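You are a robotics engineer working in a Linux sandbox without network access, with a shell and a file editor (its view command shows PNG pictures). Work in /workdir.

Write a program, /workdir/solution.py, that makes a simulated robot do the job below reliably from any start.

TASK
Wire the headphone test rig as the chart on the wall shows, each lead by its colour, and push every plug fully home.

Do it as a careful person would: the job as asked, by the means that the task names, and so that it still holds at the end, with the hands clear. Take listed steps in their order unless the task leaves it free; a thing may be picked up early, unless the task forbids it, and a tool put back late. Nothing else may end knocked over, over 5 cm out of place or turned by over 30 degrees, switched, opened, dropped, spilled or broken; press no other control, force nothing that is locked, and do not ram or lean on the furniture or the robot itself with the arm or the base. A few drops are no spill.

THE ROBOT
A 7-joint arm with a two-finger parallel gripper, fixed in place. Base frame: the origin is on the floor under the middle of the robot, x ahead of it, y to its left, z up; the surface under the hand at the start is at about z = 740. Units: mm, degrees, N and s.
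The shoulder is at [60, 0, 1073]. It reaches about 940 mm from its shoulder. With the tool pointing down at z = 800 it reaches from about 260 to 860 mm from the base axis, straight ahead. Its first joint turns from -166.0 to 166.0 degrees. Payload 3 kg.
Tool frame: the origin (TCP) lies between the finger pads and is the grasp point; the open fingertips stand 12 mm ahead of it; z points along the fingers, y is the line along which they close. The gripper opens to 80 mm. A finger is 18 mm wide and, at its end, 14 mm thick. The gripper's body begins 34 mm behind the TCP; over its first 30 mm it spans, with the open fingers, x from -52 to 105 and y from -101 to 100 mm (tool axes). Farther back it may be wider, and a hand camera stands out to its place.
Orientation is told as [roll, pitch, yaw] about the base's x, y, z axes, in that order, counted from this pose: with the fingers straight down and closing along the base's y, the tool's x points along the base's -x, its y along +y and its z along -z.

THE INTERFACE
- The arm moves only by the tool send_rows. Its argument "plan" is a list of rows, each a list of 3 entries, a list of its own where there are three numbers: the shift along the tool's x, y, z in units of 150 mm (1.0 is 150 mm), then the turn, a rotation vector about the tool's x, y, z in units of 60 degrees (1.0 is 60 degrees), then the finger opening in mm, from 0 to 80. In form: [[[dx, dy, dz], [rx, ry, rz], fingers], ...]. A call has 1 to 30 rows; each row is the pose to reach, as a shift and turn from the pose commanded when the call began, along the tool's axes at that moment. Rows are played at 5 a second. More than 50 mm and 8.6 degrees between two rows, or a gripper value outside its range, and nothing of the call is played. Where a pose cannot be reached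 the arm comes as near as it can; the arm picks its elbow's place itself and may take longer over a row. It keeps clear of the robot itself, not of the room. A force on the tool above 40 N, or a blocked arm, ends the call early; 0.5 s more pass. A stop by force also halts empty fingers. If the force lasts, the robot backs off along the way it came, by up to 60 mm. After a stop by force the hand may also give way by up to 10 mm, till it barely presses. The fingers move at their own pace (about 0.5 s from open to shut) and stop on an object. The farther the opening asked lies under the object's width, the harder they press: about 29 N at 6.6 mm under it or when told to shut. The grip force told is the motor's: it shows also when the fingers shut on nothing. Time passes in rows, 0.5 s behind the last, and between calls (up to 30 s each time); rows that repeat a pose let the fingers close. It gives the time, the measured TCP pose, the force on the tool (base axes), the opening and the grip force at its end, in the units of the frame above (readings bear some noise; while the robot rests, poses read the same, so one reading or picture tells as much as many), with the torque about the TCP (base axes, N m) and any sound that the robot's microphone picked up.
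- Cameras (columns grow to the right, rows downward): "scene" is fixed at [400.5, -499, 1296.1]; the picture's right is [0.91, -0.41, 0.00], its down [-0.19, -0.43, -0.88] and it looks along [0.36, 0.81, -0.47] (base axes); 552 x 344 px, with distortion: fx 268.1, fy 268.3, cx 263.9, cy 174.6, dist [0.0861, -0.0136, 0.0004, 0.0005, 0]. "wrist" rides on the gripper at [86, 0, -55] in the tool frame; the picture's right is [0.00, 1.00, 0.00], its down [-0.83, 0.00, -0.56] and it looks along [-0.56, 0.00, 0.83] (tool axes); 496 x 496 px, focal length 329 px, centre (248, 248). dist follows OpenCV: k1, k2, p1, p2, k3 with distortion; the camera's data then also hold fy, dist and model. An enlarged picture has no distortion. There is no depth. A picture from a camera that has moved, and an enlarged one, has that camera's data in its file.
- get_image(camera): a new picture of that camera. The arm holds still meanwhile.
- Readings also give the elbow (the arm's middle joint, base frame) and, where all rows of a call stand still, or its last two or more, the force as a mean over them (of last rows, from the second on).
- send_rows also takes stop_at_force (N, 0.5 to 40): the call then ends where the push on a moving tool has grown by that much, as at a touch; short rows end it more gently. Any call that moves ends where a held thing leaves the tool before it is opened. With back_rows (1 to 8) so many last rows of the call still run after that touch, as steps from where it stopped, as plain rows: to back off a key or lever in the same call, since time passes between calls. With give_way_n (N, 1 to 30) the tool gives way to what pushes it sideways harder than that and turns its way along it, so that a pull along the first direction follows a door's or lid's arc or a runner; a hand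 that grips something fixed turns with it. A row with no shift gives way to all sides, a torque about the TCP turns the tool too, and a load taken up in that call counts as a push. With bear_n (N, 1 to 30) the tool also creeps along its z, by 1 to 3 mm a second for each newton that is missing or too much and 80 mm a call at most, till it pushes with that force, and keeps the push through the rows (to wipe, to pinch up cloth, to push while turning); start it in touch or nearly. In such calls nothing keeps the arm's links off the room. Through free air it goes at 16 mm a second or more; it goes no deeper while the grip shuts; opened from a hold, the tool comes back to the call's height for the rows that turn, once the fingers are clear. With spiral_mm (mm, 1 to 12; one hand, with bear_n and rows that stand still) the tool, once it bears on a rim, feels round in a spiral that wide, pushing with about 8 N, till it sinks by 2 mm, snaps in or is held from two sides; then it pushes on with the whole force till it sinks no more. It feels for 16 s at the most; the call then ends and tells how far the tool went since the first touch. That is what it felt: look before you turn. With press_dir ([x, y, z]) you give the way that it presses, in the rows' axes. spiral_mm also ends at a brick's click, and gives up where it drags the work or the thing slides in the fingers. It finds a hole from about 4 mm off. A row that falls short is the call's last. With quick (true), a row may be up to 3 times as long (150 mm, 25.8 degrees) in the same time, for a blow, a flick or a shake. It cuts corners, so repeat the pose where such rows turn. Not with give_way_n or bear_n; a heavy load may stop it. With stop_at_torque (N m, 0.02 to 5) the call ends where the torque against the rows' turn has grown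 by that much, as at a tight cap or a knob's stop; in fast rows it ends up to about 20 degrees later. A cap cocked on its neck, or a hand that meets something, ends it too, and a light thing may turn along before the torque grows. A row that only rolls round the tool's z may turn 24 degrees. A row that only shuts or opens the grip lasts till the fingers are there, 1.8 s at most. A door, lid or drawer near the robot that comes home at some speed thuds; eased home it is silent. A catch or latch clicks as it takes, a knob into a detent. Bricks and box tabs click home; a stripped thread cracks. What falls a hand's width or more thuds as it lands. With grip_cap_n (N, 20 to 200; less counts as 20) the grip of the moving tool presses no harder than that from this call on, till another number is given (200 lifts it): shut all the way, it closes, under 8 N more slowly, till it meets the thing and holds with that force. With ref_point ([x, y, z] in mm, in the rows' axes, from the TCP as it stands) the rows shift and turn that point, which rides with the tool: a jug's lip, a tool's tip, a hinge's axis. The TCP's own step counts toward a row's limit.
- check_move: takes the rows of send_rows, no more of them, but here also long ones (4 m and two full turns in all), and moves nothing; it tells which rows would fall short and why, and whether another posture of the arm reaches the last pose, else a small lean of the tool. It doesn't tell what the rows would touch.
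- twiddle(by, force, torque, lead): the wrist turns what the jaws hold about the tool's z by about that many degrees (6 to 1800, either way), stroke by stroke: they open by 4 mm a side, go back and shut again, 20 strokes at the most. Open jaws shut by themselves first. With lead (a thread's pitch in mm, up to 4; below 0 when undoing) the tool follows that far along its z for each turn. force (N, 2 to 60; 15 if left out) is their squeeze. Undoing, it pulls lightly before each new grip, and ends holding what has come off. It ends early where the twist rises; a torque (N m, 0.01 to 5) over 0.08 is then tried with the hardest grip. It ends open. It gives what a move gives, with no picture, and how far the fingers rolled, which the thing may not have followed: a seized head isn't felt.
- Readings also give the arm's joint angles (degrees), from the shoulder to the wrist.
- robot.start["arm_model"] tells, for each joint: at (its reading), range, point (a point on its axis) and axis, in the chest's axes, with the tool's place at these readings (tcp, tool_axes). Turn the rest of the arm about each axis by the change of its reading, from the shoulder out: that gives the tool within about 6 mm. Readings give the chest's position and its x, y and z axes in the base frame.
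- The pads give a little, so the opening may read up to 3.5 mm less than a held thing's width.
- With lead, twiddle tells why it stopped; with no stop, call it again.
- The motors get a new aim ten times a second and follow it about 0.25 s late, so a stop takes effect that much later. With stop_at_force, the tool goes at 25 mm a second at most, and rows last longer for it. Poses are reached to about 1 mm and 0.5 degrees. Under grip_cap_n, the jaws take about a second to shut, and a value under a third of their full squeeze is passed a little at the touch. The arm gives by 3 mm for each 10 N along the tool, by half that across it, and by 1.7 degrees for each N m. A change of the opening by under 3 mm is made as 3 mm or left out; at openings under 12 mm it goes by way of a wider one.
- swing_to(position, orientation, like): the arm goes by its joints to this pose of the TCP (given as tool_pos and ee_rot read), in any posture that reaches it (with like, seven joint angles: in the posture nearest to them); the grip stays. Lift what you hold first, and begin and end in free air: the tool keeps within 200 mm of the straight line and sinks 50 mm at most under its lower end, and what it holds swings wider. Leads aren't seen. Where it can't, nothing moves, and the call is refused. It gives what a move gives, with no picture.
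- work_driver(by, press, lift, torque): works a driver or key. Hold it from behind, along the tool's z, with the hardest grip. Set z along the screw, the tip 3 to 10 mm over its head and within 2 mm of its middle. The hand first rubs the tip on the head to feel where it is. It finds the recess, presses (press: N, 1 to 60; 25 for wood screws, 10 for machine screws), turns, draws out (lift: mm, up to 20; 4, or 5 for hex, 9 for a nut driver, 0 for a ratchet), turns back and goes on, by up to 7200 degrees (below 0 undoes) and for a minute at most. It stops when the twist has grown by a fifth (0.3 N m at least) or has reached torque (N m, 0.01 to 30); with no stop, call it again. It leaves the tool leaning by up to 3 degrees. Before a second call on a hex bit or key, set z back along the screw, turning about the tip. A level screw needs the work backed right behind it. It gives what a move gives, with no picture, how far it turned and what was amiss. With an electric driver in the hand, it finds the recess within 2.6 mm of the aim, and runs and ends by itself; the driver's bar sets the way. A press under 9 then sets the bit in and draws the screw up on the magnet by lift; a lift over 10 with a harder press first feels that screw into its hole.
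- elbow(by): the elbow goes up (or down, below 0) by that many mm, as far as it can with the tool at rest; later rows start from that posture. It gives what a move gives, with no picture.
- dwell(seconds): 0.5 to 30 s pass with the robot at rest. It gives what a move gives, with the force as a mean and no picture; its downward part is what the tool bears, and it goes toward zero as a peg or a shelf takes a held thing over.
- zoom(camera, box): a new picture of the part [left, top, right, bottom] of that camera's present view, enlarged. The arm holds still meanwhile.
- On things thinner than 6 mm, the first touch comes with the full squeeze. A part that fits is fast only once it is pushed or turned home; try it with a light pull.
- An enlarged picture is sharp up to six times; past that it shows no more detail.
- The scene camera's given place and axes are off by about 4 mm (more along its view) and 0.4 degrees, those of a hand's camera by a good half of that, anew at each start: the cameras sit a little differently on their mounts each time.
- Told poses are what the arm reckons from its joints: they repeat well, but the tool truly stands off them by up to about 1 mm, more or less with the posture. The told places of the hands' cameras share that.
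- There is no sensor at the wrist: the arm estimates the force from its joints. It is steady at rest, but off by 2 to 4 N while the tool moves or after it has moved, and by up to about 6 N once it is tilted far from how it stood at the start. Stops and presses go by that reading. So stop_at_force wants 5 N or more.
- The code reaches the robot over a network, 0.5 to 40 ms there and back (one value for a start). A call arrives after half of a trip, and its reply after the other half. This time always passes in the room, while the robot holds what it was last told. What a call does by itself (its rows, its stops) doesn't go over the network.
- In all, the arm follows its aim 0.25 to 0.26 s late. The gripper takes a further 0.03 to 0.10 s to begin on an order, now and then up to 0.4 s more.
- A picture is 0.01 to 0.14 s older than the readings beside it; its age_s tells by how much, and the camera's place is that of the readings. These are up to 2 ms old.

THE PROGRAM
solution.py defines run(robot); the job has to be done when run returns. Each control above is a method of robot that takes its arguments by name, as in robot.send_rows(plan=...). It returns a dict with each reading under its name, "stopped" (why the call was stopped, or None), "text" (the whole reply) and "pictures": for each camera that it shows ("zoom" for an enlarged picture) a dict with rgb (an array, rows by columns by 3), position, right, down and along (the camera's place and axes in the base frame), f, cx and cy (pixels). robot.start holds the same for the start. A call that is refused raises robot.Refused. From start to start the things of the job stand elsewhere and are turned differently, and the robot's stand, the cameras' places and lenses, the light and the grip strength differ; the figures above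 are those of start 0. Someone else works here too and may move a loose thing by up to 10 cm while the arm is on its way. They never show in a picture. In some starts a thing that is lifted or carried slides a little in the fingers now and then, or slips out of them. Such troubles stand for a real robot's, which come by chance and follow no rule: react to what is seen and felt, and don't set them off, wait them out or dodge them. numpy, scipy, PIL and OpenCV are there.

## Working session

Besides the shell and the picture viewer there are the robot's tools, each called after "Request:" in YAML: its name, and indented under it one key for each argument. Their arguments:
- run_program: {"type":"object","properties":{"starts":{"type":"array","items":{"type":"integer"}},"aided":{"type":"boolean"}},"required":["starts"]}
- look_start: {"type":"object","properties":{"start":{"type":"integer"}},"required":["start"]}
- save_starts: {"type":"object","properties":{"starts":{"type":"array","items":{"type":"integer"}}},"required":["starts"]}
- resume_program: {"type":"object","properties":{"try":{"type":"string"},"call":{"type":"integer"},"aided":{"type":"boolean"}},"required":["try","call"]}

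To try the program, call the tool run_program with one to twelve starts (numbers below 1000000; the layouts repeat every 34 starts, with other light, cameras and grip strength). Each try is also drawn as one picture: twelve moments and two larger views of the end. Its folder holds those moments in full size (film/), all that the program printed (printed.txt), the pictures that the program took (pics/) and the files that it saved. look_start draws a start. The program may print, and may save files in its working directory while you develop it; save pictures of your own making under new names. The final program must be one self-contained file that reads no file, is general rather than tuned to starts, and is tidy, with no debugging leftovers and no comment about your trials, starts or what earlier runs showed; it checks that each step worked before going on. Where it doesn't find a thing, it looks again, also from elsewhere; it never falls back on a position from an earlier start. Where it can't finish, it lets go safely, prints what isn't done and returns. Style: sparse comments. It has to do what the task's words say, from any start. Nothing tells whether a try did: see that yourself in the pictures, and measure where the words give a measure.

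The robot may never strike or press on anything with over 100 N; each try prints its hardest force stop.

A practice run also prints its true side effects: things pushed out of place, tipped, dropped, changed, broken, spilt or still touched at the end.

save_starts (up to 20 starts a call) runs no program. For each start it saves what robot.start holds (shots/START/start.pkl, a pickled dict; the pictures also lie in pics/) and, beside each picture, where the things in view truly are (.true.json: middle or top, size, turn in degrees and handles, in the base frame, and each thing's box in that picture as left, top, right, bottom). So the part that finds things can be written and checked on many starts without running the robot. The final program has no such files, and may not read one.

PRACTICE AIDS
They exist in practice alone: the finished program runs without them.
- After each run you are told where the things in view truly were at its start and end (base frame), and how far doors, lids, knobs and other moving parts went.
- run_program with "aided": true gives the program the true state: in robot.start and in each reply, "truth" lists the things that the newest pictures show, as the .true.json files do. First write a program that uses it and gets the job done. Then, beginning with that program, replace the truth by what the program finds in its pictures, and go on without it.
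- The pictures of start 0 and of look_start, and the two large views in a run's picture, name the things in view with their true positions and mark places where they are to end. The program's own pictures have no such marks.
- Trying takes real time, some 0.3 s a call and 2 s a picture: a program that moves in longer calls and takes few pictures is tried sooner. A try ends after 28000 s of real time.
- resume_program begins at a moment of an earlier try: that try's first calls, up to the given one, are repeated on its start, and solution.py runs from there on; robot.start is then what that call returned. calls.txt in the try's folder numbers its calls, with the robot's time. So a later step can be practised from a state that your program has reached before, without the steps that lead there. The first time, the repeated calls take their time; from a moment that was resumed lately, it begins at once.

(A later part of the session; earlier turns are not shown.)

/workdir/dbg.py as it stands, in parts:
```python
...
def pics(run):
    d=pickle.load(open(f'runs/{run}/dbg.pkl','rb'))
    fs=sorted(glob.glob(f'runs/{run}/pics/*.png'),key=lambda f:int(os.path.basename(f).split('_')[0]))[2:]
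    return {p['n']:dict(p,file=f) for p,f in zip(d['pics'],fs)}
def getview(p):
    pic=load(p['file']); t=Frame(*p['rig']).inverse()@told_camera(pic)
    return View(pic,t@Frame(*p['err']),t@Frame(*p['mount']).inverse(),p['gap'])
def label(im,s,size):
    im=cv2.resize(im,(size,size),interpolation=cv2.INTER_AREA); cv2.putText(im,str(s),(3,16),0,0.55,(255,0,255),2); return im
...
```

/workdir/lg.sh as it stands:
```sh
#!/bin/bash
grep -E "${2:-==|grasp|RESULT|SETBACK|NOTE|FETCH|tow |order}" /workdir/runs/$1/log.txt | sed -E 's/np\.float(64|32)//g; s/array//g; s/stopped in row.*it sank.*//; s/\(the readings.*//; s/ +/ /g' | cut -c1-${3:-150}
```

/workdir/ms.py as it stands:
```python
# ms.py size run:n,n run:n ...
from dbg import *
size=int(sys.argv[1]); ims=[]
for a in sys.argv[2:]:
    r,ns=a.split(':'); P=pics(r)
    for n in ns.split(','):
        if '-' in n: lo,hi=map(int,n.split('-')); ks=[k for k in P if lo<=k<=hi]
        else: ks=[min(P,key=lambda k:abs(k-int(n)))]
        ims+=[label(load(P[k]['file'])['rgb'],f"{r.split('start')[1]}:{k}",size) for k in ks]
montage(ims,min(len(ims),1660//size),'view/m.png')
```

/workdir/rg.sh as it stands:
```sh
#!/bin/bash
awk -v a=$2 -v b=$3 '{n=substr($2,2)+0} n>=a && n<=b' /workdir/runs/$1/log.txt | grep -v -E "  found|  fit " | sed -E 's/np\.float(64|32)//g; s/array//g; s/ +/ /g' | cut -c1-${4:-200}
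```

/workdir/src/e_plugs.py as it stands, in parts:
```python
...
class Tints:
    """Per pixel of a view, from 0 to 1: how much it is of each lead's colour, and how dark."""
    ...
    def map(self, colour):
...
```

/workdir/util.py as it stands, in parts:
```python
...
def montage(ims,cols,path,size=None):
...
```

Request:
run_program:
  starts: [153,220,185,207,210,179,255,216,250,180,177,247]
  aided: true

```text
start 153: the program ran to its end; ended at 34 s after 19 calls; force stops 0; side effects: none; picture: runs/031_start153/film.png
truly, at the start (base frame, mm): white lead middle [314.0, 222.0, 743.0]; white plug middle [368.0, 308.0, 746.0], turned -47.0 degrees; white plug middle [403.0, 270.0, 746.0], turned -47.0 degrees; red lead middle [277.0, 397.0, 743.0]; red plug middle [358.0, 457.0, 746.0], turned -69.0 degrees; red plug middle [377.0, 408.0, 746.0], turned -69.0 degrees; blue lead middle [569.0, 88.0, 746.0]; blue plug middle [632.0, 174.0, 747.0], turned -46.0 degrees; blue plug middle [668.0, 137.0, 747.0], turned -46.0 degrees; yellow lead middle [443.0, 128.0, 743.0]; yellow plug middle [466.0, 234.0, 747.0], turned -26.0 degrees; yellow plug middle [512.0, 212.0, 747.0], turned -26.0 degrees; green lead middle [630.0, -145.0, 743.0]; green plug middle [687.0, -61.0, 746.0], turned -49.0 degrees; green plug middle [721.0, -100.0, 746.0], turned -49.0 degrees; orange lead middle [518.0, 29.0, 743.0]
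truly, at the end (base frame, mm): white lead middle [314.0, 222.0, 743.0]; white plug middle [368.0, 308.0, 746.0], turned -47.0 degrees; white plug middle [403.0, 270.0, 746.0], turned -47.0 degrees; red lead middle [277.0, 397.0, 743.0]; red plug middle [358.0, 457.0, 746.0], turned -69.0 degrees; red plug middle [377.0, 408.0, 746.0], turned -69.0 degrees; blue lead middle [569.0, 88.0, 746.0]; blue plug middle [632.0, 174.0, 747.0], turned -46.0 degrees; blue plug middle [668.0, 137.0, 747.0], turned -46.0 degrees; yellow lead middle [443.0, 128.0, 743.0]; yellow plug middle [466.0, 234.0, 747.0], turned -26.0 degrees; yellow plug middle [512.0, 212.0, 747.0], turned -26.0 degrees; green lead middle [630.0, -145.0, 743.0]; green plug middle [687.0, -61.0, 746.0], turned -49.0 degrees; green plug middle [721.0, -100.0, 746.0], turned -49.0 degrees; orange lead middle [518.0, 29.0, 743.0]
seated 0

start 220: the program ran to its end; ended at 35 s after 19 calls; force stops 0; side effects: none; picture: runs/031_start220/film.png
truly, at the start (base frame, mm): white lead middle [300.0, 387.0, 743.0]; red lead middle [249.0, 460.0, 743.0]; blue lead middle [440.0, 259.0, 743.0]; blue plug middle [528.0, 323.0, 747.0], turned -67.0 degrees; blue plug middle [548.0, 275.0, 747.0], turned -67.0 degrees; yellow lead middle [314.0, 298.0, 743.0]; yellow plug middle [376.0, 388.0, 747.0], turned -49.0 degrees; yellow plug middle [410.0, 349.0, 747.0], turned -49.0 degrees; green lead middle [781.0, 53.0, 743.0]; green plug middle [802.0, 152.0, 746.0], turned -27.0 degrees; green plug middle [849.0, 128.0, 746.0], turned -27.0 degrees; orange lead middle [552.0, 97.0, 743.0]; orange plug middle [598.0, 187.0, 746.0], turned -42.0 degrees; orange plug middle [637.0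, 152.0, 746.0], turned -42.0 degrees
truly, at the end (base frame, mm): white lead middle [300.0, 387.0, 743.0]; red lead middle [249.0, 460.0, 743.0]; blue lead middle [440.0, 259.0, 743.0]; blue plug middle [528.0, 323.0, 747.0], turned -67.0 degrees; blue plug middle [548.0, 275.0, 747.0], turned -67.0 degrees; yellow lead middle [314.0, 298.0, 743.0]; yellow plug middle [376.0, 388.0, 747.0], turned -49.0 degrees; yellow plug middle [410.0, 349.0, 747.0], turned -49.0 degrees; green lead middle [781.0, 53.0, 743.0]; green plug middle [802.0, 152.0, 746.0], turned -27.0 degrees; green plug middle [849.0, 128.0, 746.0], turned -27.0 degrees; orange lead middle [552.0, 97.0, 743.0]; orange plug middle [598.0, 187.0, 746.0], turned -42.0 degrees; orange plug middle [637.0, 152.0, 746.0], turned -42.0 degrees
seated 0

start 185: the program ran to its end; ended at 30 s after 17 calls; force stops 0; side effects: none; picture: runs/031_start185/film.png
truly, at the start (base frame, mm): white lead middle [456.0, 275.0, 743.0]; white plug middle [495.0, 368.0, 746.0], turned -37.0 degrees; white plug middle [537.0, 337.0, 746.0], turned -37.0 degrees; red lead middle [324.0, 442.0, 743.0]; red plug middle [408.0, 499.0, 746.0], turned -71.0 degrees; red plug middle [425.0, 450.0, 746.0], turned -71.0 degrees; blue lead middle [581.0, 85.0, 745.0]; blue plug middle [642.0, 177.0, 747.0], turned -49.0 degrees; blue plug middle [677.0, 133.0, 747.0], turned -46.0 degrees; yellow lead middle [508.0, 176.0, 743.0]; yellow plug middle [559.0, 272.0, 747.0], turned -42.0 degrees; yellow plug middle [598.0, 238.0, 747.0], turned -42.0 degrees; green lead middle [808.0, -178.0, 743.0]; green plug middle [802.0, -76.0, 746.0], turned -12.0 degrees; green plug middle [853.0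, -87.0, 746.0], turned -12.0 degrees; orange lead middle [660.0, 75.0, 743.0]
truly, at the end (base frame, mm): white lead middle [456.0, 275.0, 743.0]; white plug middle [495.0, 368.0, 746.0], turned -37.0 degrees; white plug middle [537.0, 337.0, 746.0], turned -37.0 degrees; red lead middle [324.0, 442.0, 743.0]; red plug middle [408.0, 499.0, 746.0], turned -71.0 degrees; red plug middle [425.0, 450.0, 746.0], turned -71.0 degrees; blue lead middle [581.0, 85.0, 745.0]; blue plug middle [642.0, 177.0, 747.0], turned -49.0 degrees; blue plug middle [677.0, 133.0, 747.0], turned -46.0 degrees; yellow lead middle [508.0, 176.0, 743.0]; yellow plug middle [559.0, 272.0, 747.0], turned -42.0 degrees; yellow plug middle [598.0, 238.0, 747.0], turned -42.0 degrees; green lead middle [808.0, -178.0, 743.0]; green plug middle [802.0, -76.0, 746.0], turned -12.0 degrees; green plug middle [853.0, -87.0, 746.0], turned -12.0 degrees; orange lead middle [660.0, 75.0, 743.0]
seated 0

start 207: the program ran to its end; ended at 31 s after 19 calls; force stops 0; side effects: none; picture: runs/031_start207/film.png
truly, at the start (base frame, mm): white lead middle [241.0, 371.0, 743.0]; white plug middle [302.0, 452.0, 746.0], turned -51.0 degrees; white plug middle [334.0, 412.0, 746.0], turned -51.0 degrees; red lead middle [168.0, 395.0, 743.0]; red plug middle [210.0, 486.0, 746.0], turned -40.0 degrees; red plug middle [250.0, 453.0, 746.0], turned -40.0 degrees; blue lead middle [404.0, 232.0, 743.0]; blue plug middle [483.0, 307.0, 747.0], turned -59.0 degrees; blue plug middle [510.0, 262.0, 747.0], turned -61.0 degrees; yellow lead middle [334.0, 254.0, 744.0]; yellow plug middle [375.0, 360.0, 747.0], turned -29.0 degrees; yellow plug middle [415.0, 322.0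, 747.0], turned -37.0 degrees; green lead middle [662.0, 57.0, 743.0]; green plug middle [741.0, 120.0, 746.0], turned -66.0 degrees; green plug middle [762.0, 72.0, 746.0], turned -66.0 degrees; orange lead middle [525.0, 118.0, 743.0]
truly, at the end (base frame, mm): white lead middle [241.0, 371.0, 743.0]; white plug middle [302.0, 452.0, 746.0], turned -51.0 degrees; white plug middle [334.0, 412.0, 746.0], turned -51.0 degrees; red lead middle [168.0, 395.0, 743.0]; red plug middle [210.0, 486.0, 746.0], turned -40.0 degrees; red plug middle [250.0, 453.0, 746.0], turned -40.0 degrees; blue lead middle [404.0, 232.0, 743.0]; blue plug middle [483.0, 307.0, 747.0], turned -59.0 degrees; blue plug middle [510.0, 262.0, 747.0], turned -61.0 degrees; yellow lead middle [334.0, 254.0, 744.0]; yellow plug middle [375.0, 360.0, 747.0], turned -29.0 degrees; yellow plug middle [415.0, 322.0, 747.0], turned -37.0 degrees; green lead middle [662.0, 57.0, 743.0]; green plug middle [741.0, 120.0, 746.0], turned -66.0 degrees; green plug middle [762.0, 72.0, 746.0], turned -66.0 degrees; orange lead middle [525.0, 118.0, 743.0]
seated 0

start 210: the program ran to its end; ended at 29 s after 17 calls; force stops 0; side effects: none; picture: runs/031_start210/film.png
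truly, at the start (base frame, mm): white lead middle [323.0, 310.0, 743.0]; white plug middle [356.0, 406.0, 746.0], turned -34.0 degrees; white plug middle [399.0, 377.0, 746.0], turned -34.0 degrees; red lead middle [213.0, 483.0, 743.0]; red plug middle [288.0, 550.0, 746.0], turned -63.0 degrees; red plug middle [312.0, 503.0, 746.0], turned -63.0 degrees; blue lead middle [453.0, 142.0, 744.0]; blue plug middle [523.0, 228.0, 747.0], turned -53.0 degrees; blue plug middle [550.0, 186.0, 747.0], turned -50.0 degrees; yellow lead middle [449.0, 239.0, 743.0]; yellow plug middle [483.0, 343.0, 747.0], turned -32.0 degrees; yellow plug middle [527.0, 315.0, 747.0], turned -32.0 degrees; green lead middle [636.0, -44.0, 743.0]; green plug middle [673.0, 51.0, 746.0], turned -36.0 degrees; green plug middle [715.0, 20.0, 746.0], turned -36.0 degrees; orange lead middle [482.0, 90.0, 744.0]
truly, at the end (base frame, mm): white lead middle [323.0, 310.0, 743.0]; white plug middle [356.0, 406.0, 746.0], turned -34.0 degrees; white plug middle [399.0, 377.0, 746.0], turned -34.0 degrees; red lead middle [213.0, 483.0, 743.0]; red plug middle [288.0, 550.0, 746.0], turned -63.0 degrees; red plug middle [312.0, 503.0, 746.0], turned -63.0 degrees; blue lead middle [453.0, 142.0, 744.0]; blue plug middle [523.0, 228.0, 747.0], turned -53.0 degrees; blue plug middle [550.0, 186.0, 747.0], turned -50.0 degrees; yellow lead middle [449.0, 239.0, 743.0]; yellow plug middle [483.0, 343.0, 747.0], turned -32.0 degrees; yellow plug middle [527.0, 315.0, 747.0], turned -32.0 degrees; green lead middle [636.0, -44.0, 743.0]; green plug middle [673.0, 51.0, 746.0], turned -36.0 degrees; green plug middle [715.0, 20.0, 746.0], turned -36.0 degrees; orange lead middle [482.0, 90.0,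 744.0]
seated 0

start 179: the program ran to its end; ended at 31 s after 17 calls; force stops 0; side effects: none; picture: runs/031_start179/film.png
truly, at the start (base frame, mm): white lead middle [327.0, 216.0, 743.0]; white plug middle [326.0, 317.0, 746.0], turned -14.0 degrees; white plug middle [377.0, 304.0, 746.0], turned -15.0 degrees; red lead middle [327.0, 323.0, 743.0]; red plug middle [374.0, 412.0, 746.0], turned -42.0 degrees; red plug middle [412.0, 377.0, 746.0], turned -42.0 degrees; blue lead middle [460.0, 101.0, 743.0]; blue plug middle [515.0, 195.0, 747.0], turned -45.0 degrees; blue plug middle [552.0, 158.0, 747.0], turned -45.0 degrees; yellow lead middle [412.0, 208.0, 743.0]; yellow plug middle [473.0, 298.0, 747.0], turned -48.0 degrees; yellow plug middle [508.0, 260.0, 747.0], turned -48.0 degrees; green lead middle [596.0, -12.0, 744.0]; green plug middle [690.0, 32.0, 746.0], turned -75.0 degrees; green plug middle [694.0, -20.0, 746.0], turned -81.0 degrees; orange lead middle [579.0, 30.0, 744.0]
truly, at the end (base frame, mm): white lead middle [327.0, 216.0, 743.0]; white plug middle [326.0, 317.0, 746.0], turned -14.0 degrees; white plug middle [377.0, 304.0, 746.0], turned -15.0 degrees; red lead middle [327.0, 323.0, 743.0]; red plug middle [374.0, 412.0, 746.0], turned -42.0 degrees; red plug middle [412.0, 377.0, 746.0], turned -42.0 degrees; blue lead middle [460.0, 101.0, 743.0]; blue plug middle [515.0, 195.0, 747.0], turned -45.0 degrees; blue plug middle [552.0, 158.0, 747.0], turned -45.0 degrees; yellow lead middle [412.0, 208.0, 743.0]; yellow plug middle [473.0, 298.0, 747.0], turned -48.0 degrees; yellow plug middle [508.0, 260.0, 747.0], turned -48.0 degrees; green lead middle [596.0, -12.0, 744.0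]; green plug middle [690.0, 32.0, 746.0], turned -75.0 degrees; green plug middle [694.0, -20.0, 746.0], turned -81.0 degrees; orange lead middle [579.0, 30.0, 744.0]
seated 0

start 255: the program ran to its end; ended at 35 s after 19 calls; force stops 0; side effects: none; picture: runs/031_start255/film.png
truly, at the start (base frame, mm): white lead middle [314.0, 222.0, 743.0]; white plug middle [368.0, 308.0, 746.0], turned -47.0 degrees; white plug middle [403.0, 270.0, 746.0], turned -47.0 degrees; red lead middle [277.0, 397.0, 743.0]; red plug middle [358.0, 457.0, 746.0], turned -69.0 degrees; red plug middle [377.0, 408.0, 746.0], turned -69.0 degrees; blue lead middle [569.0, 88.0, 746.0]; blue plug middle [632.0, 174.0, 747.0], turned -46.0 degrees; blue plug middle [668.0, 137.0, 747.0], turned -46.0 degrees; yellow lead middle [443.0, 128.0, 743.0]; yellow plug middle [466.0, 234.0, 747.0], turned -26.0 degrees; yellow plug middle [512.0, 212.0, 747.0], turned -26.0 degrees; green lead middle [630.0, -145.0, 743.0]; green plug middle [687.0, -61.0, 746.0], turned -49.0 degrees; green plug middle [721.0, -100.0, 746.0], turned -49.0 degrees; orange lead middle [518.0, 29.0, 743.0]
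truly, at the end (base frame, mm): white lead middle [314.0, 222.0, 743.0]; white plug middle [368.0, 308.0, 746.0], turned -47.0 degrees; white plug middle [403.0, 270.0, 746.0], turned -47.0 degrees; red lead middle [277.0, 397.0, 743.0]; red plug middle [358.0, 457.0, 746.0], turned -69.0 degrees; red plug middle [377.0, 408.0, 746.0], turned -69.0 degrees; blue lead middle [569.0, 88.0, 746.0]; blue plug middle [632.0, 174.0, 747.0], turned -46.0 degrees; blue plug middle [668.0, 137.0, 747.0], turned -46.0 degrees; yellow lead middle [443.0, 128.0, 743.0]; yellow plug middle [466.0, 234.0, 747.0], turned -26.0 degrees; yellow plug middle [512.0, 212.0, 747.0], turned -26.0 degrees; green lead middle [630.0, -145.0, 743.0]; green plug middle [687.0, -61.0, 746.0], turned -49.0 degrees; green plug middle [721.0, -100.0, 746.0], turned -49.0 degrees; orange lead middle [518.0, 29.0, 743.0]
seated 0

start 216: the program ran to its end; ended at 28 s after 17 calls; force stops 0; side effects: none; picture: runs/031_start216/film.png
truly, at the start (base frame, mm): white lead middle [406.0, 483.0, 743.0]; red lead middle [246.0, 596.0, 743.0]; blue lead middle [523.0, 267.0, 743.0]; blue plug middle [589.0, 353.0, 747.0], turned -51.0 degrees; blue plug middle [622.0, 313.0, 747.0], turned -51.0 degrees; yellow lead middle [459.0, 320.0, 743.0]; yellow plug middle [481.0, 427.0, 747.0], turned -25.0 degrees; yellow plug middle [528.0, 404.0, 747.0], turned -25.0 degrees; green lead middle [788.0, 129.0, 743.0]; green plug middle [836.0, 219.0, 746.0], turned -43.0 degrees; green plug middle [874.0, 183.0, 746.0], turned -43.0 degrees; orange lead middle [668.0, 152.0, 743.0]; orange plug middle [681.0, 253.0, 746.0], turned -22.0 degrees; orange plug middle [729.0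, 233.0, 746.0], turned -22.0 degrees
truly, at the end (base frame, mm): white lead middle [406.0, 483.0, 743.0]; white plug middle [473.0, 559.0, 746.0], turned -56.0 degrees; white plug middle [502.0, 516.0, 746.0], turned -56.0 degrees; red lead middle [246.0, 596.0, 743.0]; red plug middle [325.0, 659.0, 746.0], turned -66.0 degrees; red plug middle [346.0, 611.0, 746.0], turned -66.0 degrees; blue lead middle [523.0, 267.0, 743.0]; blue plug middle [589.0, 353.0, 747.0], turned -51.0 degrees; blue plug middle [622.0, 313.0, 747.0], turned -51.0 degrees; yellow lead middle [459.0, 320.0, 743.0]; yellow plug middle [481.0, 427.0, 747.0], turned -25.0 degrees; yellow plug middle [528.0, 404.0, 747.0], turned -25.0 degrees; green lead middle [788.0, 129.0, 743.0]; orange lead middle [668.0, 152.0, 743.0]
seated 0

start 250: the program ran to its end; ended at 30 s after 17 calls; force stops 0; side effects: none; picture: runs/031_start250/film.png
truly, at the start (base frame, mm): white lead middle [406.0, 483.0, 743.0]; white plug middle [473.0, 559.0, 746.0], turned -56.0 degrees; white plug middle [502.0, 516.0, 746.0], turned -56.0 degrees; red lead middle [246.0, 596.0, 743.0]; red plug middle [325.0, 659.0, 746.0], turned -66.0 degrees; red plug middle [346.0, 611.0, 746.0], turned -66.0 degrees; blue lead middle [523.0, 267.0, 743.0]; blue plug middle [589.0, 353.0, 747.0], turned -51.0 degrees; blue plug middle [622.0, 313.0, 747.0], turned -51.0 degrees; yellow lead middle [459.0, 320.0, 743.0]; yellow plug middle [481.0, 427.0, 747.0], turned -25.0 degrees; yellow plug middle [528.0, 405.0, 747.0], turned -25.0 degrees; green lead middle [788.0, 129.0, 743.0]; green plug middle [836.0, 219.0, 746.0], turned -43.0 degrees; green plug middle [874.0, 183.0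, 746.0], turned -43.0 degrees; orange lead middle [668.0, 152.0, 743.0]
truly, at the end (base frame, mm): white lead middle [406.0, 483.0, 743.0]; white plug middle [473.0, 559.0, 746.0], turned -56.0 degrees; white plug middle [502.0, 516.0, 746.0], turned -56.0 degrees; red lead middle [246.0, 596.0, 743.0]; red plug middle [325.0, 659.0, 746.0], turned -66.0 degrees; red plug middle [346.0, 611.0, 746.0], turned -66.0 degrees; blue lead middle [523.0, 267.0, 743.0]; blue plug middle [589.0, 353.0, 747.0], turned -51.0 degrees; yellow lead middle [459.0, 320.0, 743.0]; yellow plug middle [481.0, 427.0, 747.0], turned -25.0 degrees; yellow plug middle [528.0, 405.0, 747.0], turned -25.0 degrees; green lead middle [788.0, 129.0, 743.0]; orange lead middle [668.0, 152.0, 743.0]
seated 0

start 180: the program ran to its end; ended at 32 s after 19 calls; force stops 0; side effects: none; picture: runs/031_start180/film.png
truly, at the start (base frame, mm): white lead middle [381.0, 301.0, 743.0]; white plug middle [468.0, 353.0, 746.0], turned -74.0 degrees; white plug middle [483.0, 302.0, 746.0], turned -74.0 degrees; red lead middle [293.0, 330.0, 743.0]; red plug middle [357.0, 409.0, 746.0], turned -54.0 degrees; red plug middle [387.0, 367.0, 746.0], turned -54.0 degrees; blue lead middle [598.0, 150.0, 743.0]; blue plug middle [677.0, 225.0, 747.0], turned -61.0 degrees; blue plug middle [703.0, 179.0, 747.0], turned -61.0 degrees; yellow lead middle [549.0, 246.0, 743.0]; yellow plug middle [608.0, 338.0, 747.0], turned -47.0 degrees; yellow plug middle [644.0, 300.0, 747.0], turned -47.0 degrees; green lead middle [788.0, 28.0, 743.0]; green plug middle [875.0, 80.0, 746.0], turned -74.0 degrees; green plug middle [889.0, 30.0, 746.0], turned -74.0 degrees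; orange lead middle [698.0, 68.0, 743.0]
truly, at the end (base frame, mm): white lead middle [381.0, 301.0, 743.0]; white plug middle [468.0, 353.0, 746.0], turned -74.0 degrees; white plug middle [483.0, 302.0, 746.0], turned -74.0 degrees; red lead middle [293.0, 330.0, 743.0]; red plug middle [357.0, 409.0, 746.0], turned -54.0 degrees; red plug middle [387.0, 367.0, 746.0], turned -54.0 degrees; blue lead middle [598.0, 150.0, 743.0]; blue plug middle [677.0, 225.0, 747.0], turned -61.0 degrees; blue plug middle [703.0, 179.0, 747.0], turned -61.0 degrees; yellow lead middle [549.0, 246.0, 743.0]; yellow plug middle [608.0, 338.0, 747.0], turned -47.0 degrees; yellow plug middle [644.0, 300.0, 747.0], turned -47.0 degrees; green lead middle [788.0, 28.0, 743.0]; green plug middle [875.0, 80.0, 746.0], turned -74.0 degrees; green plug middle [889.0, 30.0, 746.0], turned -74.0 degrees; orange lead middle [698.0, 68.0, 743.0]
seated 0

start 177: the program ran to its end; ended at 32 s after 17 calls; force stops 0; side effects: none; picture: runs/031_start177/film.png
truly, at the start (base frame, mm): white lead middle [465.0, -34.0, 743.0]; white plug middle [562.0, -5.0, 746.0], turned -88.0 degrees; white plug middle [564.0, -57.0, 746.0], turned -88.0 degrees; red lead middle [553.0, 34.0, 743.0]; red plug middle [644.0, 73.0, 746.0], turned -79.0 degrees; red plug middle [654.0, 22.0, 746.0], turned -79.0 degrees; blue lead middle [527.0, -177.0, 743.0]; blue plug middle [636.0, -164.0, 747.0], turned -97.0 degrees; blue plug middle [629.0, -216.0, 747.0], turned -97.0 degrees; yellow lead middle [544.0, -94.0, 743.0]; yellow plug middle [652.0, -71.0, 747.0], turned -94.0 degrees; yellow plug middle [648.0, -123.0, 747.0], turned -94.0 degrees; green lead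 middle [517.0, -477.0, 743.0]; green plug middle [610.0, -437.0, 746.0], turned -81.0 degrees; green plug middle [618.0, -488.0, 746.0], turned -81.0 degrees; orange lead middle [574.0, -333.0, 743.0]
truly, at the end (base frame, mm): white lead middle [465.0, -34.0, 743.0]; white plug middle [562.0, -5.0, 746.0], turned -88.0 degrees; white plug middle [564.0, -57.0, 746.0], turned -88.0 degrees; red lead middle [553.0, 34.0, 743.0]; red plug middle [644.0, 73.0, 746.0], turned -79.0 degrees; red plug middle [654.0, 22.0, 746.0], turned -79.0 degrees; blue lead middle [527.0, -177.0, 743.0]; blue plug middle [636.0, -164.0, 747.0], turned -97.0 degrees; blue plug middle [629.0, -216.0, 747.0], turned -97.0 degrees; yellow lead middle [544.0, -94.0, 743.0]; yellow plug middle [652.0, -71.0, 747.0], turned -94.0 degrees; yellow plug middle [648.0, -123.0, 747.0], turned -94.0 degrees; green lead middle [517.0, -477.0, 743.0]; green plug middle [610.0, -437.0, 746.0], turned -81.0 degrees; green plug middle [618.0, -488.0, 746.0], turned -81.0 degrees; orange lead middle [574.0, -333.0, 743.0]
seated 0

start 247: the program ran to its end; ended at 30 s after 17 calls; force stops 0; side effects: none; picture: runs/031_start247/film.png
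truly, at the start (base frame, mm): white lead middle [327.0, 216.0, 743.0]; white plug middle [326.0, 317.0, 746.0], turned -14.0 degrees; white plug middle [377.0, 304.0, 746.0], turned -15.0 degrees; red lead middle [327.0, 323.0, 743.0]; red plug middle [374.0, 412.0, 746.0], turned -42.0 degrees; red plug middle [412.0, 377.0, 746.0], turned -42.0 degrees; blue lead middle [460.0, 101.0, 743.0]; blue plug middle [515.0, 195.0, 747.0], turned -45.0 degrees; blue plug middle [552.0, 158.0, 747.0], turned -45.0 degrees; yellow lead middle [412.0, 208.0, 743.0]; yellow plug middle [473.0, 298.0, 747.0], turned -48.0 degrees; yellow plug middle [508.0, 260.0, 747.0], turned -48.0 degrees; green lead middle [596.0, -12.0, 744.0]; green plug middle [690.0, 32.0, 746.0], turned -75.0 degrees; green plug middle [694.0, -20.0, 746.0], turned -81.0 degrees; orange lead middle [579.0, 30.0, 744.0]
truly, at the end (base frame, mm): white lead middle [327.0, 216.0, 743.0]; white plug middle [326.0, 317.0, 746.0], turned -14.0 degrees; white plug middle [377.0, 304.0, 746.0], turned -15.0 degrees; red lead middle [327.0, 323.0, 743.0]; red plug middle [374.0, 412.0, 746.0], turned -42.0 degrees; red plug middle [412.0, 377.0, 746.0], turned -42.0 degrees; blue lead middle [460.0, 101.0, 743.0]; blue plug middle [515.0, 195.0, 747.0], turned -45.0 degrees; blue plug middle [552.0, 158.0, 747.0], turned -45.0 degrees; yellow lead middle [412.0, 208.0, 743.0]; yellow plug middle [473.0, 298.0, 747.0], turned -48.0 degrees; yellow plug middle [508.0, 260.0, 747.0], turned -48.0 degrees; green lead middle [596.0, -12.0, 744.0]; green plug middle [690.0, 32.0, 746.0], turned -75.0 degrees; green plug middle [694.0, -20.0, 746.0], turned -81.0 degrees; orange lead middle [579.0, 30.0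, 744.0]
seated 0
```

```bash
cd /workdir && for r in runs/031_*; do echo $(basename $r) $(grep -E "rig |FAULT" $r/log.txt | cut -d'#' -f2 | sed "s/'[a-z]*': //g"); done; for s in 106 108 111; do ./lg.sh 026_start$s "SETBACK|NOTE \[|wiggle"; done; python3 ms.py 400 031_start153:2 031_start216:2 031_start177:2 031_start255:2
```

```text
031_start153 2 rough rig 0.75 [624. 258. 0.] 45.00000000000001 9 rig 12 [6.274e+02 2.577e+02 4.000e-01] 45.110428871938545 19 FAULT survey True {1, 1, 2, 3, 2, 2}
031_start177 2 rough rig 0.75 [ 720. -162. 0.] 0.0 9 rig 12 [ 7.244e+02 -1.611e+02 1.000e-01] 0.06419979729501772 17 FAULT survey True {2, 0, 3, 5, 4, 3}
031_start179 2 rough rig 0.78 [588. 294. 0.] 45.00000000000001 9 rig 12 [5.920e+02 2.919e+02 1.000e-01] 45.051427071433835 17 FAULT survey True {4, 1, 1, 1, 4, 5}
031_start180 2 rough rig 0.66 [708. 330. 0.] 45.00000000000001 9 rig 12 [698.9 327.2 0.8] 44.889692317503275 19 FAULT survey True {1, 1, 4, 1, 7, 1}
031_start185 2 rough rig 0.72 [696. 252. 0.] 45.00000000000001 9 rig 12 [ 6.972e+02 2.559e+02 -2.000e-01] 44.960330830993705 17 FAULT survey True {3, 1, 1, 2, 5, 3}
031_start207 2 rough rig 0.59 [552. 396. 0.] 45.00000000000001 9 rig 12 [ 5.558e+02 3.981e+02 -3.000e-01] 45.06847022401022 19 FAULT survey True {0, 2, 1, 3, 1, 1}
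031_start210 2 rough rig 0.67 [594. 366. 0.] 45.00000000000001 9 rig 12 [5.917e+02 3.634e+02 5.000e-01] 45.07416173648715 17 FAULT survey True {2, 1, 8, 4, 1, 0}
031_start216 2 rough rig 0.74 [624. 468. 0.] 45.00000000000001 9 rig 12 [6.273e+02 4.691e+02 1.000e-01] 45.00158073729545 17 FAULT survey True {3, 3, 2, 3, 2, 3}
031_start220 2 rough rig 0.76 [558. 402. 0.] 45.00000000000001 9 rig 12 [5.568e+02 3.981e+02 2.000e-01] 44.96394345925316 19 FAULT survey True {0, 1, 3, 0, 3, 6}
031_start247 2 rough rig 0.73 [594. 288. 0.] 45.00000000000001 9 rig 12 [ 5.913e+02 2.918e+02 -2.000e-01] 44.994473648232066 17 FAULT survey True {4, 1, 4, 1, 2, 3}
031_start250 2 rough rig 0.77 [624. 468. 0.] 45.00000000000001 9 rig 12 [ 6.271e+02 4.673e+02 -4.000e-01] 44.99897069212148 17 FAULT survey True {0, 1, 1, 4, 2, 1}
031_start255 2 rough rig 0.79 [624. 258. 0.] 45.00000000000001 9 rig 12 [6.287e+02 2.572e+02 3.000e-01] 44.91873973829826 19 FAULT survey True {4, 5, 1, 2, 11, 5}
 197.1 #123 SETBACK yellow the fingers did not close on the cable alone
 333.9 #184 NOTE [] stopped in row 6: the held thing left the tool; the commanded pose is now the measured one
 336.1 #184 SETBACK blue the lead is caught or has slipped
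 227.1 #113 SETBACK blue other leads are in the way of the fingers
 628.8 #332 NOTE [] stopped in row 8: the held thing left the tool; the commanded pose is now the measured one
 631.7 #332 SETBACK red the lead is caught or has slipped
 48.9 #29 NOTE ['heard: snap'] None
 54.2 #29 wiggle [ 4.8 0. -1.5] [-19.2 1.1 1. ] heard: snap
 179.2 #99 SETBACK blue the plug has slid in the fingers
 216.3 #116 SETBACK blue the plug has slid in the fingers
 254.3 #133 SETBACK blue the plug has slid in the fingers
 309.7 #155 wiggle [ 7.4 0.1 -1.6] [-18.6 3. -1.5] 
 322.2 #168 NOTE ['heard: snap'] None
 327.6 #168 wiggle [13.4 0.2 0. ] [-19.7 1.9 5. ] heard: snap
 350.2 #184 NOTE [] stopped in row 5: the force on the tool changed by as much as was asked; the commanded pose now lies on the row's line, as far alo
```

View /workdir/view/m.png

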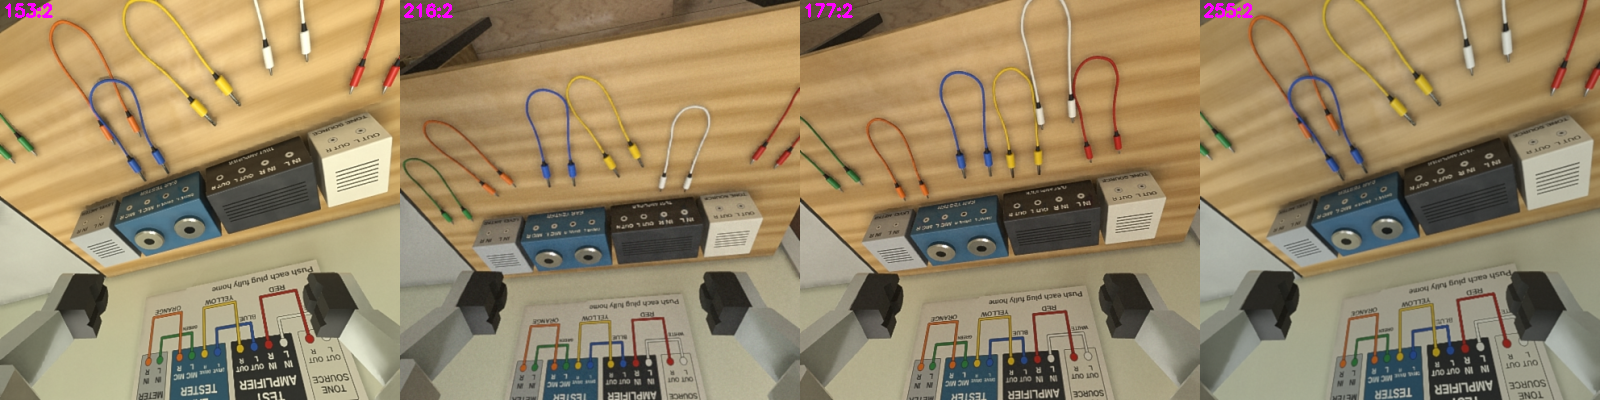

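```bash
cd /workdir && ./rg.sh 026_start111 15 36 150 | grep -v found; echo; ./rg.sh 026_start111 86 99 150 | grep -v found; echo; ./rg.sh 026_start111 138 200 150 | grep -v found
```

```text
 23.9 #15 scan 3 hidden [] missing set()
 23.9 #15 order [('white', 1), ('green', 0), ('blue', 1), ('yellow', 1), ('red', 1), ('orange', 0)] 7.9 under [('red', 'white'), ('green', 'orange'), 
 23.9 #15 tow None
 23.9 #15 == white 0 [(([-169., 205.]), 31), (([-135., 160.]), -62)] [0] 3.6
 23.9 #15 overhead [-169.5 205.4 746. ] yaw 31 tilt 0.0 | err [ 2.8 0.5 -0.1] yaw 0.1 | true z 746.1 tilt -2
 23.9 #15 rough ((0.0), [4, 0, -8, 0, 5], 0)
 30.4 #19 stereo [-171.7 204.4 746.7] yaw 31 tilt -0.7 | err [ 0.6 -0.5 0.6] yaw -0.4 | true z 746.1 tilt -2
 30.4 #19 grasp ((0.4), [4, 0, -2, 0, 5], (0.1))
 34.8 #22 down [-0.1 -0.5 2.2] [-4.2 1.3 7.7]
 36.0 #23 gripped 10.4 [ 0.7 -1.1 2.4] [-4. -1. 8.2]
 42.8 #25 carried 10.4 [-3.1 2.4 0.1] [53.0, 26.7, 1.4, 130.0, -2.8, 21.0, 11.6]
 42.8 #26 carried [-46.5 260. 785.1] yaw 0 tilt 0.2 | err [0.3 0.2 0.1] yaw 0.2 | true z 785.0 tilt -1
 42.8 #26 carried fit [-45.6 260.3 785.1] yaw 0 tilt 1.4 | err [1.2 0.4 0.1] yaw 0.4 | true z 785.0 tilt -1
 42.8 #26 ends 0.8440008
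 48.9 #28 spiral [-3.6 0.6 0.8] [-4.9 0.3 -0.4] stopped in row 5: it sank and bears again, or is held from two sides; the commanded pose is now the me
 48.9 #29 NOTE ['heard: snap'] None
 54.2 #29 wiggle [ 4.8 0. -1.5] [-19.2 1.1 1. ] heard: snap
 55.4 #30 push [ 1.2 273.6 784.1] [-22.1 0.7 1.8] heard: snap
 59.9 #35 seated [-14.1 273. 785. ] yaw 0 tilt 0.0 | err [ 0.2 -1.1 0. ] yaw -0.1 | true z 785.0 tilt -0
 59.9 #35 RESULT white 0 0.1 1.0 heard: snap

 144.4 #88 stereo [-122.7 -60.4 747.3] yaw -59 tilt -0.3 | err [ 1.1 0.1 -0.7] yaw 0.1 | true z 748.0 tilt -0
 144.4 #88 grasp ((0.4), [4, 0, -14, 0, 5], (0.0))
 148.6 #91 down [ 0.3 -0. -0. ] [-5.4 1.7 0.4]
 149.8 #92 gripped 13.7 [0.4 0. 0.1] [-5.4 1.6 0.5]
 156.6 #94 carried 13.7 [-1.6 -0.1 -2.9] [2.3, 29.6, 17.6, 133.5, -20.8, 6.1, -7.5]
 156.6 #95 carried [-61.9 -22.2 785.3] yaw -0 tilt -0.1 | err [ 1. -0.7 -0.7] yaw -0.3 | true z 786.0 tilt -0
 156.6 #95 carried fit [-63.7 -21.8 787.7] yaw -0 tilt 4.2 | err [-0.8 -0.2 1.7] yaw -0.4 | true z 786.0 tilt -0
 156.6 #95 ends 0.35548708
 176.2 #97 spiral [-29.6 -0.6 -3.1] [-10. -0.8 -0.5] None
 179.2 #98 carried 13.6 [-3.1 -0.7 -1.5] [3.4, 30.2, 16.9, 132.7, -20.3, 6.1, -7.9]
 179.2 #99 carried [-58.1 -21. 782.8] yaw 0 tilt -0.2 | err [ 1.2 -0.1 -0.1] yaw 0.1 | true z 782.9 tilt -5
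 179.2 #99 carried fit [-57.7 -20.9 786.3] yaw -0 tilt 5.6 | err [ 1.7 -0.1 3.5] yaw -0.3 | true z 782.9 tilt -5
 179.2 #99 ends 0.3100703
 179.2 #99 SETBACK blue the plug has slid in the fingers
 179.2 #99 NOTE put down [-126. -56. 755.] [-126. -41. 758.]

 274.8 #139 NOTE unwind [69.6, 4.6, -47.8, 143.3, -12.6, 23.0, 48.3] [32.1, 15.9, -7.2, 103.9, -6.7, 84.9, -18.2]
 276.1 #141 scan 1 hidden [] missing set()
 276.1 #141 order [('blue', 1)] 1.0 under []
 276.1 #141 == blue 6 [(([-118., -40.]), -61)] [0] 0.0
 276.1 #141 overhead [-117.7 -40.5 747. ] yaw -61 tilt -0.0 | err [ 1. -0.6 -0. ] yaw -0.6 | true z 747.0 tilt -0
 276.1 #141 rough ((0.4), [4, 0, -14, 0, 5], 0)
 281.6 #145 stereo [-117.9 -39.2 747.7] yaw -60 tilt -0.7 | err [0.8 0.6 0.7] yaw -0.3 | true z 747.0 tilt -0
 281.6 #145 grasp ((0.4), [4, 0, -14, 0, 5], (0.0))
 286.0 #148 down [-0.2 0.2 -0.3] [-2.2 0.5 1.5]
 287.1 #149 gripped 13.6 [-0.1 0.1 -0.4] [-2.1 0.3 1.5]
 294.0 #151 carried 13.6 [-0.7 1. -2. ] [4.6, 29.2, 16.0, 133.8, -15.7, 5.8, -11.7]
 294.0 #152 carried [-61.8 -21.8 785.2] yaw 0 tilt -0.2 | err [ 1.1 -0.2 0.2] yaw -0.0 | true z 785.0 tilt -0
 294.0 #152 carried fit [-63. -21.7 787.7] yaw -0 tilt 4.9 | err [-0.1 -0.2 2.7] yaw -0.1 | true z 785.0 tilt -0
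 294.0 #152 ends 0.40393198
 304.3 #154 spiral [-19.1 -0.1 4.4] [-4.6 -1.6 -0.9] stopped in row 5: it sank and bears again, or is held from two sides; the commanded pose is now t
 309.7 #155 wiggle [ 7.4 0.1 -1.6] [-18.6 3. -1.5] 
 310.8 #156 push [-11.8 -35.1 787.6] [-21.4 3.1 -0.4] 
 315.8 #161 seated [-26.5 -35. 785. ] yaw 0 tilt 0.0 | err [-0.4 -0.7 0.2] yaw -0.1 | true z 784.8 tilt 1
 315.8 #161 RESULT blue 6 12.5 1.0 
 315.8 #161 rough ((0.0), [4, 0, -8, 0, 5], 0)
 319.6 #164 down [-0.2 0.2 -0.1] [-3.1 1.3 -0.9]
 320.8 #165 gripped 13.6 [-0.1 0.1 0.1] [-1.9 1.1 -0.8]
 321.5 #166 drawn 1.0 [ 0.8 1.1 -0.9] 
 322.2 #167 drawn 0.7 [ 0.8 1.1 -0.7] 
 322.2 #168 NOTE ['heard: snap'] None
 327.6 #168 wiggle [13.4 0.2 0. ] [-19.7 1.9 5. ] heard: snap
 328.7 #169 push [-7.000e-01 -3.480e+01 7.849e+02] [-22.8 1.9 5.6] heard: snap
 333.0 #174 seated [-14.3 -35. 785. ] yaw 0 tilt 0.0 | err [-0.2 -0. 0.2] yaw -0.1 | true z 784.8 tilt 1
 333.0 #174 RESULT blue 6 0.3 0.99 heard: snap
 341.7 #179 scan 2 hidden [] missing set()
 341.7 #179 order [('yellow', 0), ('red', 0), ('green', 0), ('orange', 0)] 7.4 under [('green', 'orange'), ('orange', 'green')]
 341.7 #179 tow ([(([-231., -70.]), 45), (([-186., -127.]), 45)], -148, (6.1), (7.4))
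 341.7 #179 FETCH orange [-252. -205.] [-315. -205.] -50 -45
 350.2 #184 NOTE [] stopped in row 5: the force on the tool changed by as much as was asked; the commanded pose now lies on the row's line, as far alo
 352.0 #184 down 1.0 [ 0.8 -0.2 4.2] [-1.6 0.4 -0.1]
 353.1 #185 NOTE airborne
 382.9 #189 towed 3.1 [-1. -0. 10.]
 396.7 #195 scan 2 hidden [] missing set()
 396.7 #195 order [('orange', 1), ('yellow', 0), ('red', 0), ('green', 1)] 3.3 under [('green', 'orange')]
 396.7 #195 == orange 11 [(([-179., -138.]), 42), (([-182., -103.]), 87)] [-1, 0] 0.8
 396.7 #195 overhead [-178.9 -137.9 746. ] yaw 42 tilt 0.0
 396.7 #195 rough ((0.0), [4, 0, -8, 0, 5], 0)
 401.9 #199 stereo [-179.7 -138.4 746.5] yaw 43 tilt -0.1 | err [-0.3 -1.5 0.5] yaw -0.4 | true z 746.0 tilt -1
 401.9 #199 grasp ((0.0), [4, 0, -8, 0, 5], (0.0))
```

```bash
cd /workdir && sed -n 60,190p src/e_plugs.py | grep -v "^$" | sed -n '1,8p;40,200p'; python3 - <<'EOF'
from dbg import *
P=pics('026_start111'); ims=[]
for n in (95,152):
    v=getview(P[n]); t=Tints(v,P[n]['wood'])
    ims+=[label(v.rgb.astype(np.uint8),n,330),label((np.dstack([t.map('blue'),t.map('blue'),t.map('dark')])*255).astype(np.uint8),n,330)]
montage(ims,4,'view/m.png'); print(P[95]['wood'])
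EOF
```

```text
                like *= ramp(share, 2.0, 1.5) * ramp(self.level, 0.35, 0.5)
            if colour == 'blue':
                like *= ramp(share, 0.38, 0.5)
            self.maps[colour] = like.astype(np.float32)
        return self.maps[colour]
    def at(self, colour, points):
        return sample(self.map(colour), self.view.project(points), fill=0)
def plug_scores(tints, kind, centres, axes):
    return plugs
def outline(plug, view, swell=0.0):
    """The body's sides and front, and where the cable enters the boot: (points, ways along, ways out of the colour)."""
    ray = unit(plug.centre - view.camera.p)
    across = unit(np.cross(plug.axis, ray))
    over = np.cross(plug.axis, across)
    radius, parts = plug.radius + swell, []
    for side in (-1, 1):
        parts += [(plug.along(a) + side * radius * across, plug.axis, side * across)
                  for a in np.linspace(-0.85, 0.85, 10) * BODY_HALF]
    bulge = over * np.sign(ray @ plug.axis)
    for a in np.radians(np.arange(30, 151, 15)):
        parts.append((plug.along(BODY_HALF + swell) + radius * (np.cos(a) * across + np.sin(a) * bulge),
                      np.cos(a) * bulge - np.sin(a) * across, plug.axis))
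    parts += [(plug.along(-BODY_HALF - BOOT) + CABLE_RADIUS * over + b * across, across, plug.axis)
              for b in np.linspace(-0.8, 0.8, 5)]
    return np.array(parts).transpose(1, 0, 2)
def find_outline(tints, plug, span):
    """Looks for the body's edge within `span` of its outline. Gives (pixels, edge normals, weights)."""
    view = tints.view
    points, along, outward = outline(plug, view)
    uv, normal = edge_normals(view, points, along, outward)
    scale = view.focal[0] / ((plug.centre - view.camera.p) @ view.camera.R[:, 2])
    steps = np.arange(-span - 1, span + 1.01, 0.1)
    profile = sample(tints.map(plug.colour), uv[:, None] + scale * steps[:, None] * normal[:, None])
    place, drop = peak_of(-ndimage.gaussian_filter1d(profile, 5, order=1, mode='nearest')[:, 10:-10])
    found = uv + scale * (0.1 * place - span)[:, None] * normal
    inside = ((uv > 3) & (uv < view.size - 3)).all(-1)
    return found, normal / scale, ramp(drop, 0.012, 0.035) * inside
def fit_plug(sights, plug, slack, spans=(4, 2, 1.2)):
    """Fits the plug's pose to its outline in the views.
    slack tells how far it may be off: along, aside, in height, in yaw and in tilt.
    Gives the plug, and the share found where the fit puts it: of the whole outline, and of its worse end."""
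    aside = unit(np.cross(UP, plug.axis))
    ways = np.array([plug.axis, aside, np.cross(plug.axis, aside)])
    slack = np.concatenate([slack, [0.25]])
    def posed(x):
        return plug.at(plug.centre + x[:3] @ ways, unit(plug.axis + np.radians(x[3:5]) @ ways[1:]))
    def errors(x, edges):
        return np.array([((tints.view.project(outline(posed(x), tints.view, x[5])[0]) - uv) * normal).sum(1)
                         for tints, (uv, normal, _) in zip(sights, edges)])
    def misfit(z, edges, weights):
        e = errors(z * slack, edges) / 0.3
        return np.concatenate([z, (weights * np.sign(e) * np.sqrt(np.log1p(e ** 2))).ravel()])
    z = np.zeros(6)
    for span in spans:
        edges = [find_outline(tints, posed(z * slack), span) for tints in sights]
        weights = np.array([edge[2] for edge in edges])
        z = least_squares(misfit, z, args=(edges, weights), xtol=1e-3, ftol=1e-3, max_nfev=15).x
    good = (np.abs(errors(z * slack, edges)) < 0.7) * weights
    trace('  fit', plug.colour, (z * slack).round(1), good.mean(1).round(2))
    return posed(z * slack), good.mean(1).min(), min(good[:, FRONT_EDGE].mean(), good[:, REAR_EDGE].mean())
def stand_off(tints, home):
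    """How far a plug stands out of its socket, going by both ends of its black boot; None if no plug is there."""
    gaps, rear = np.arange(-3, home.pin, 0.1), -BODY_HALF - BOOT
    shifts = plane_grid(-gaps, np.arange(-3, 3.1, 0.5), [0])
    def share(colour, distances, height):
        probes = plane_grid(distances, (-1, 0, 1), [height]).reshape(-1, 1, 1, 3)
        return tints.at(colour, home.centre + shifts + probes).mean(0)
    steps = np.arange(0.25, 4, 0.5)
    boot = rear + np.arange(0.25, 7, 0.5)
    score = (share(home.colour, rear - steps, CABLE_RADIUS) + share('dark', boot, CABLE_RADIUS)
             + share(home.colour, rear + BOOT + steps, BOOT_RADIUS) - share(home.colour, boot, CABLE_RADIUS)) / 3
    stand_off.score = score.max()  # dbg
    return gaps[score.max(1).argmax()] if score.max() > 0.6 else None
[155.67041 130.42188  86.60156]
```

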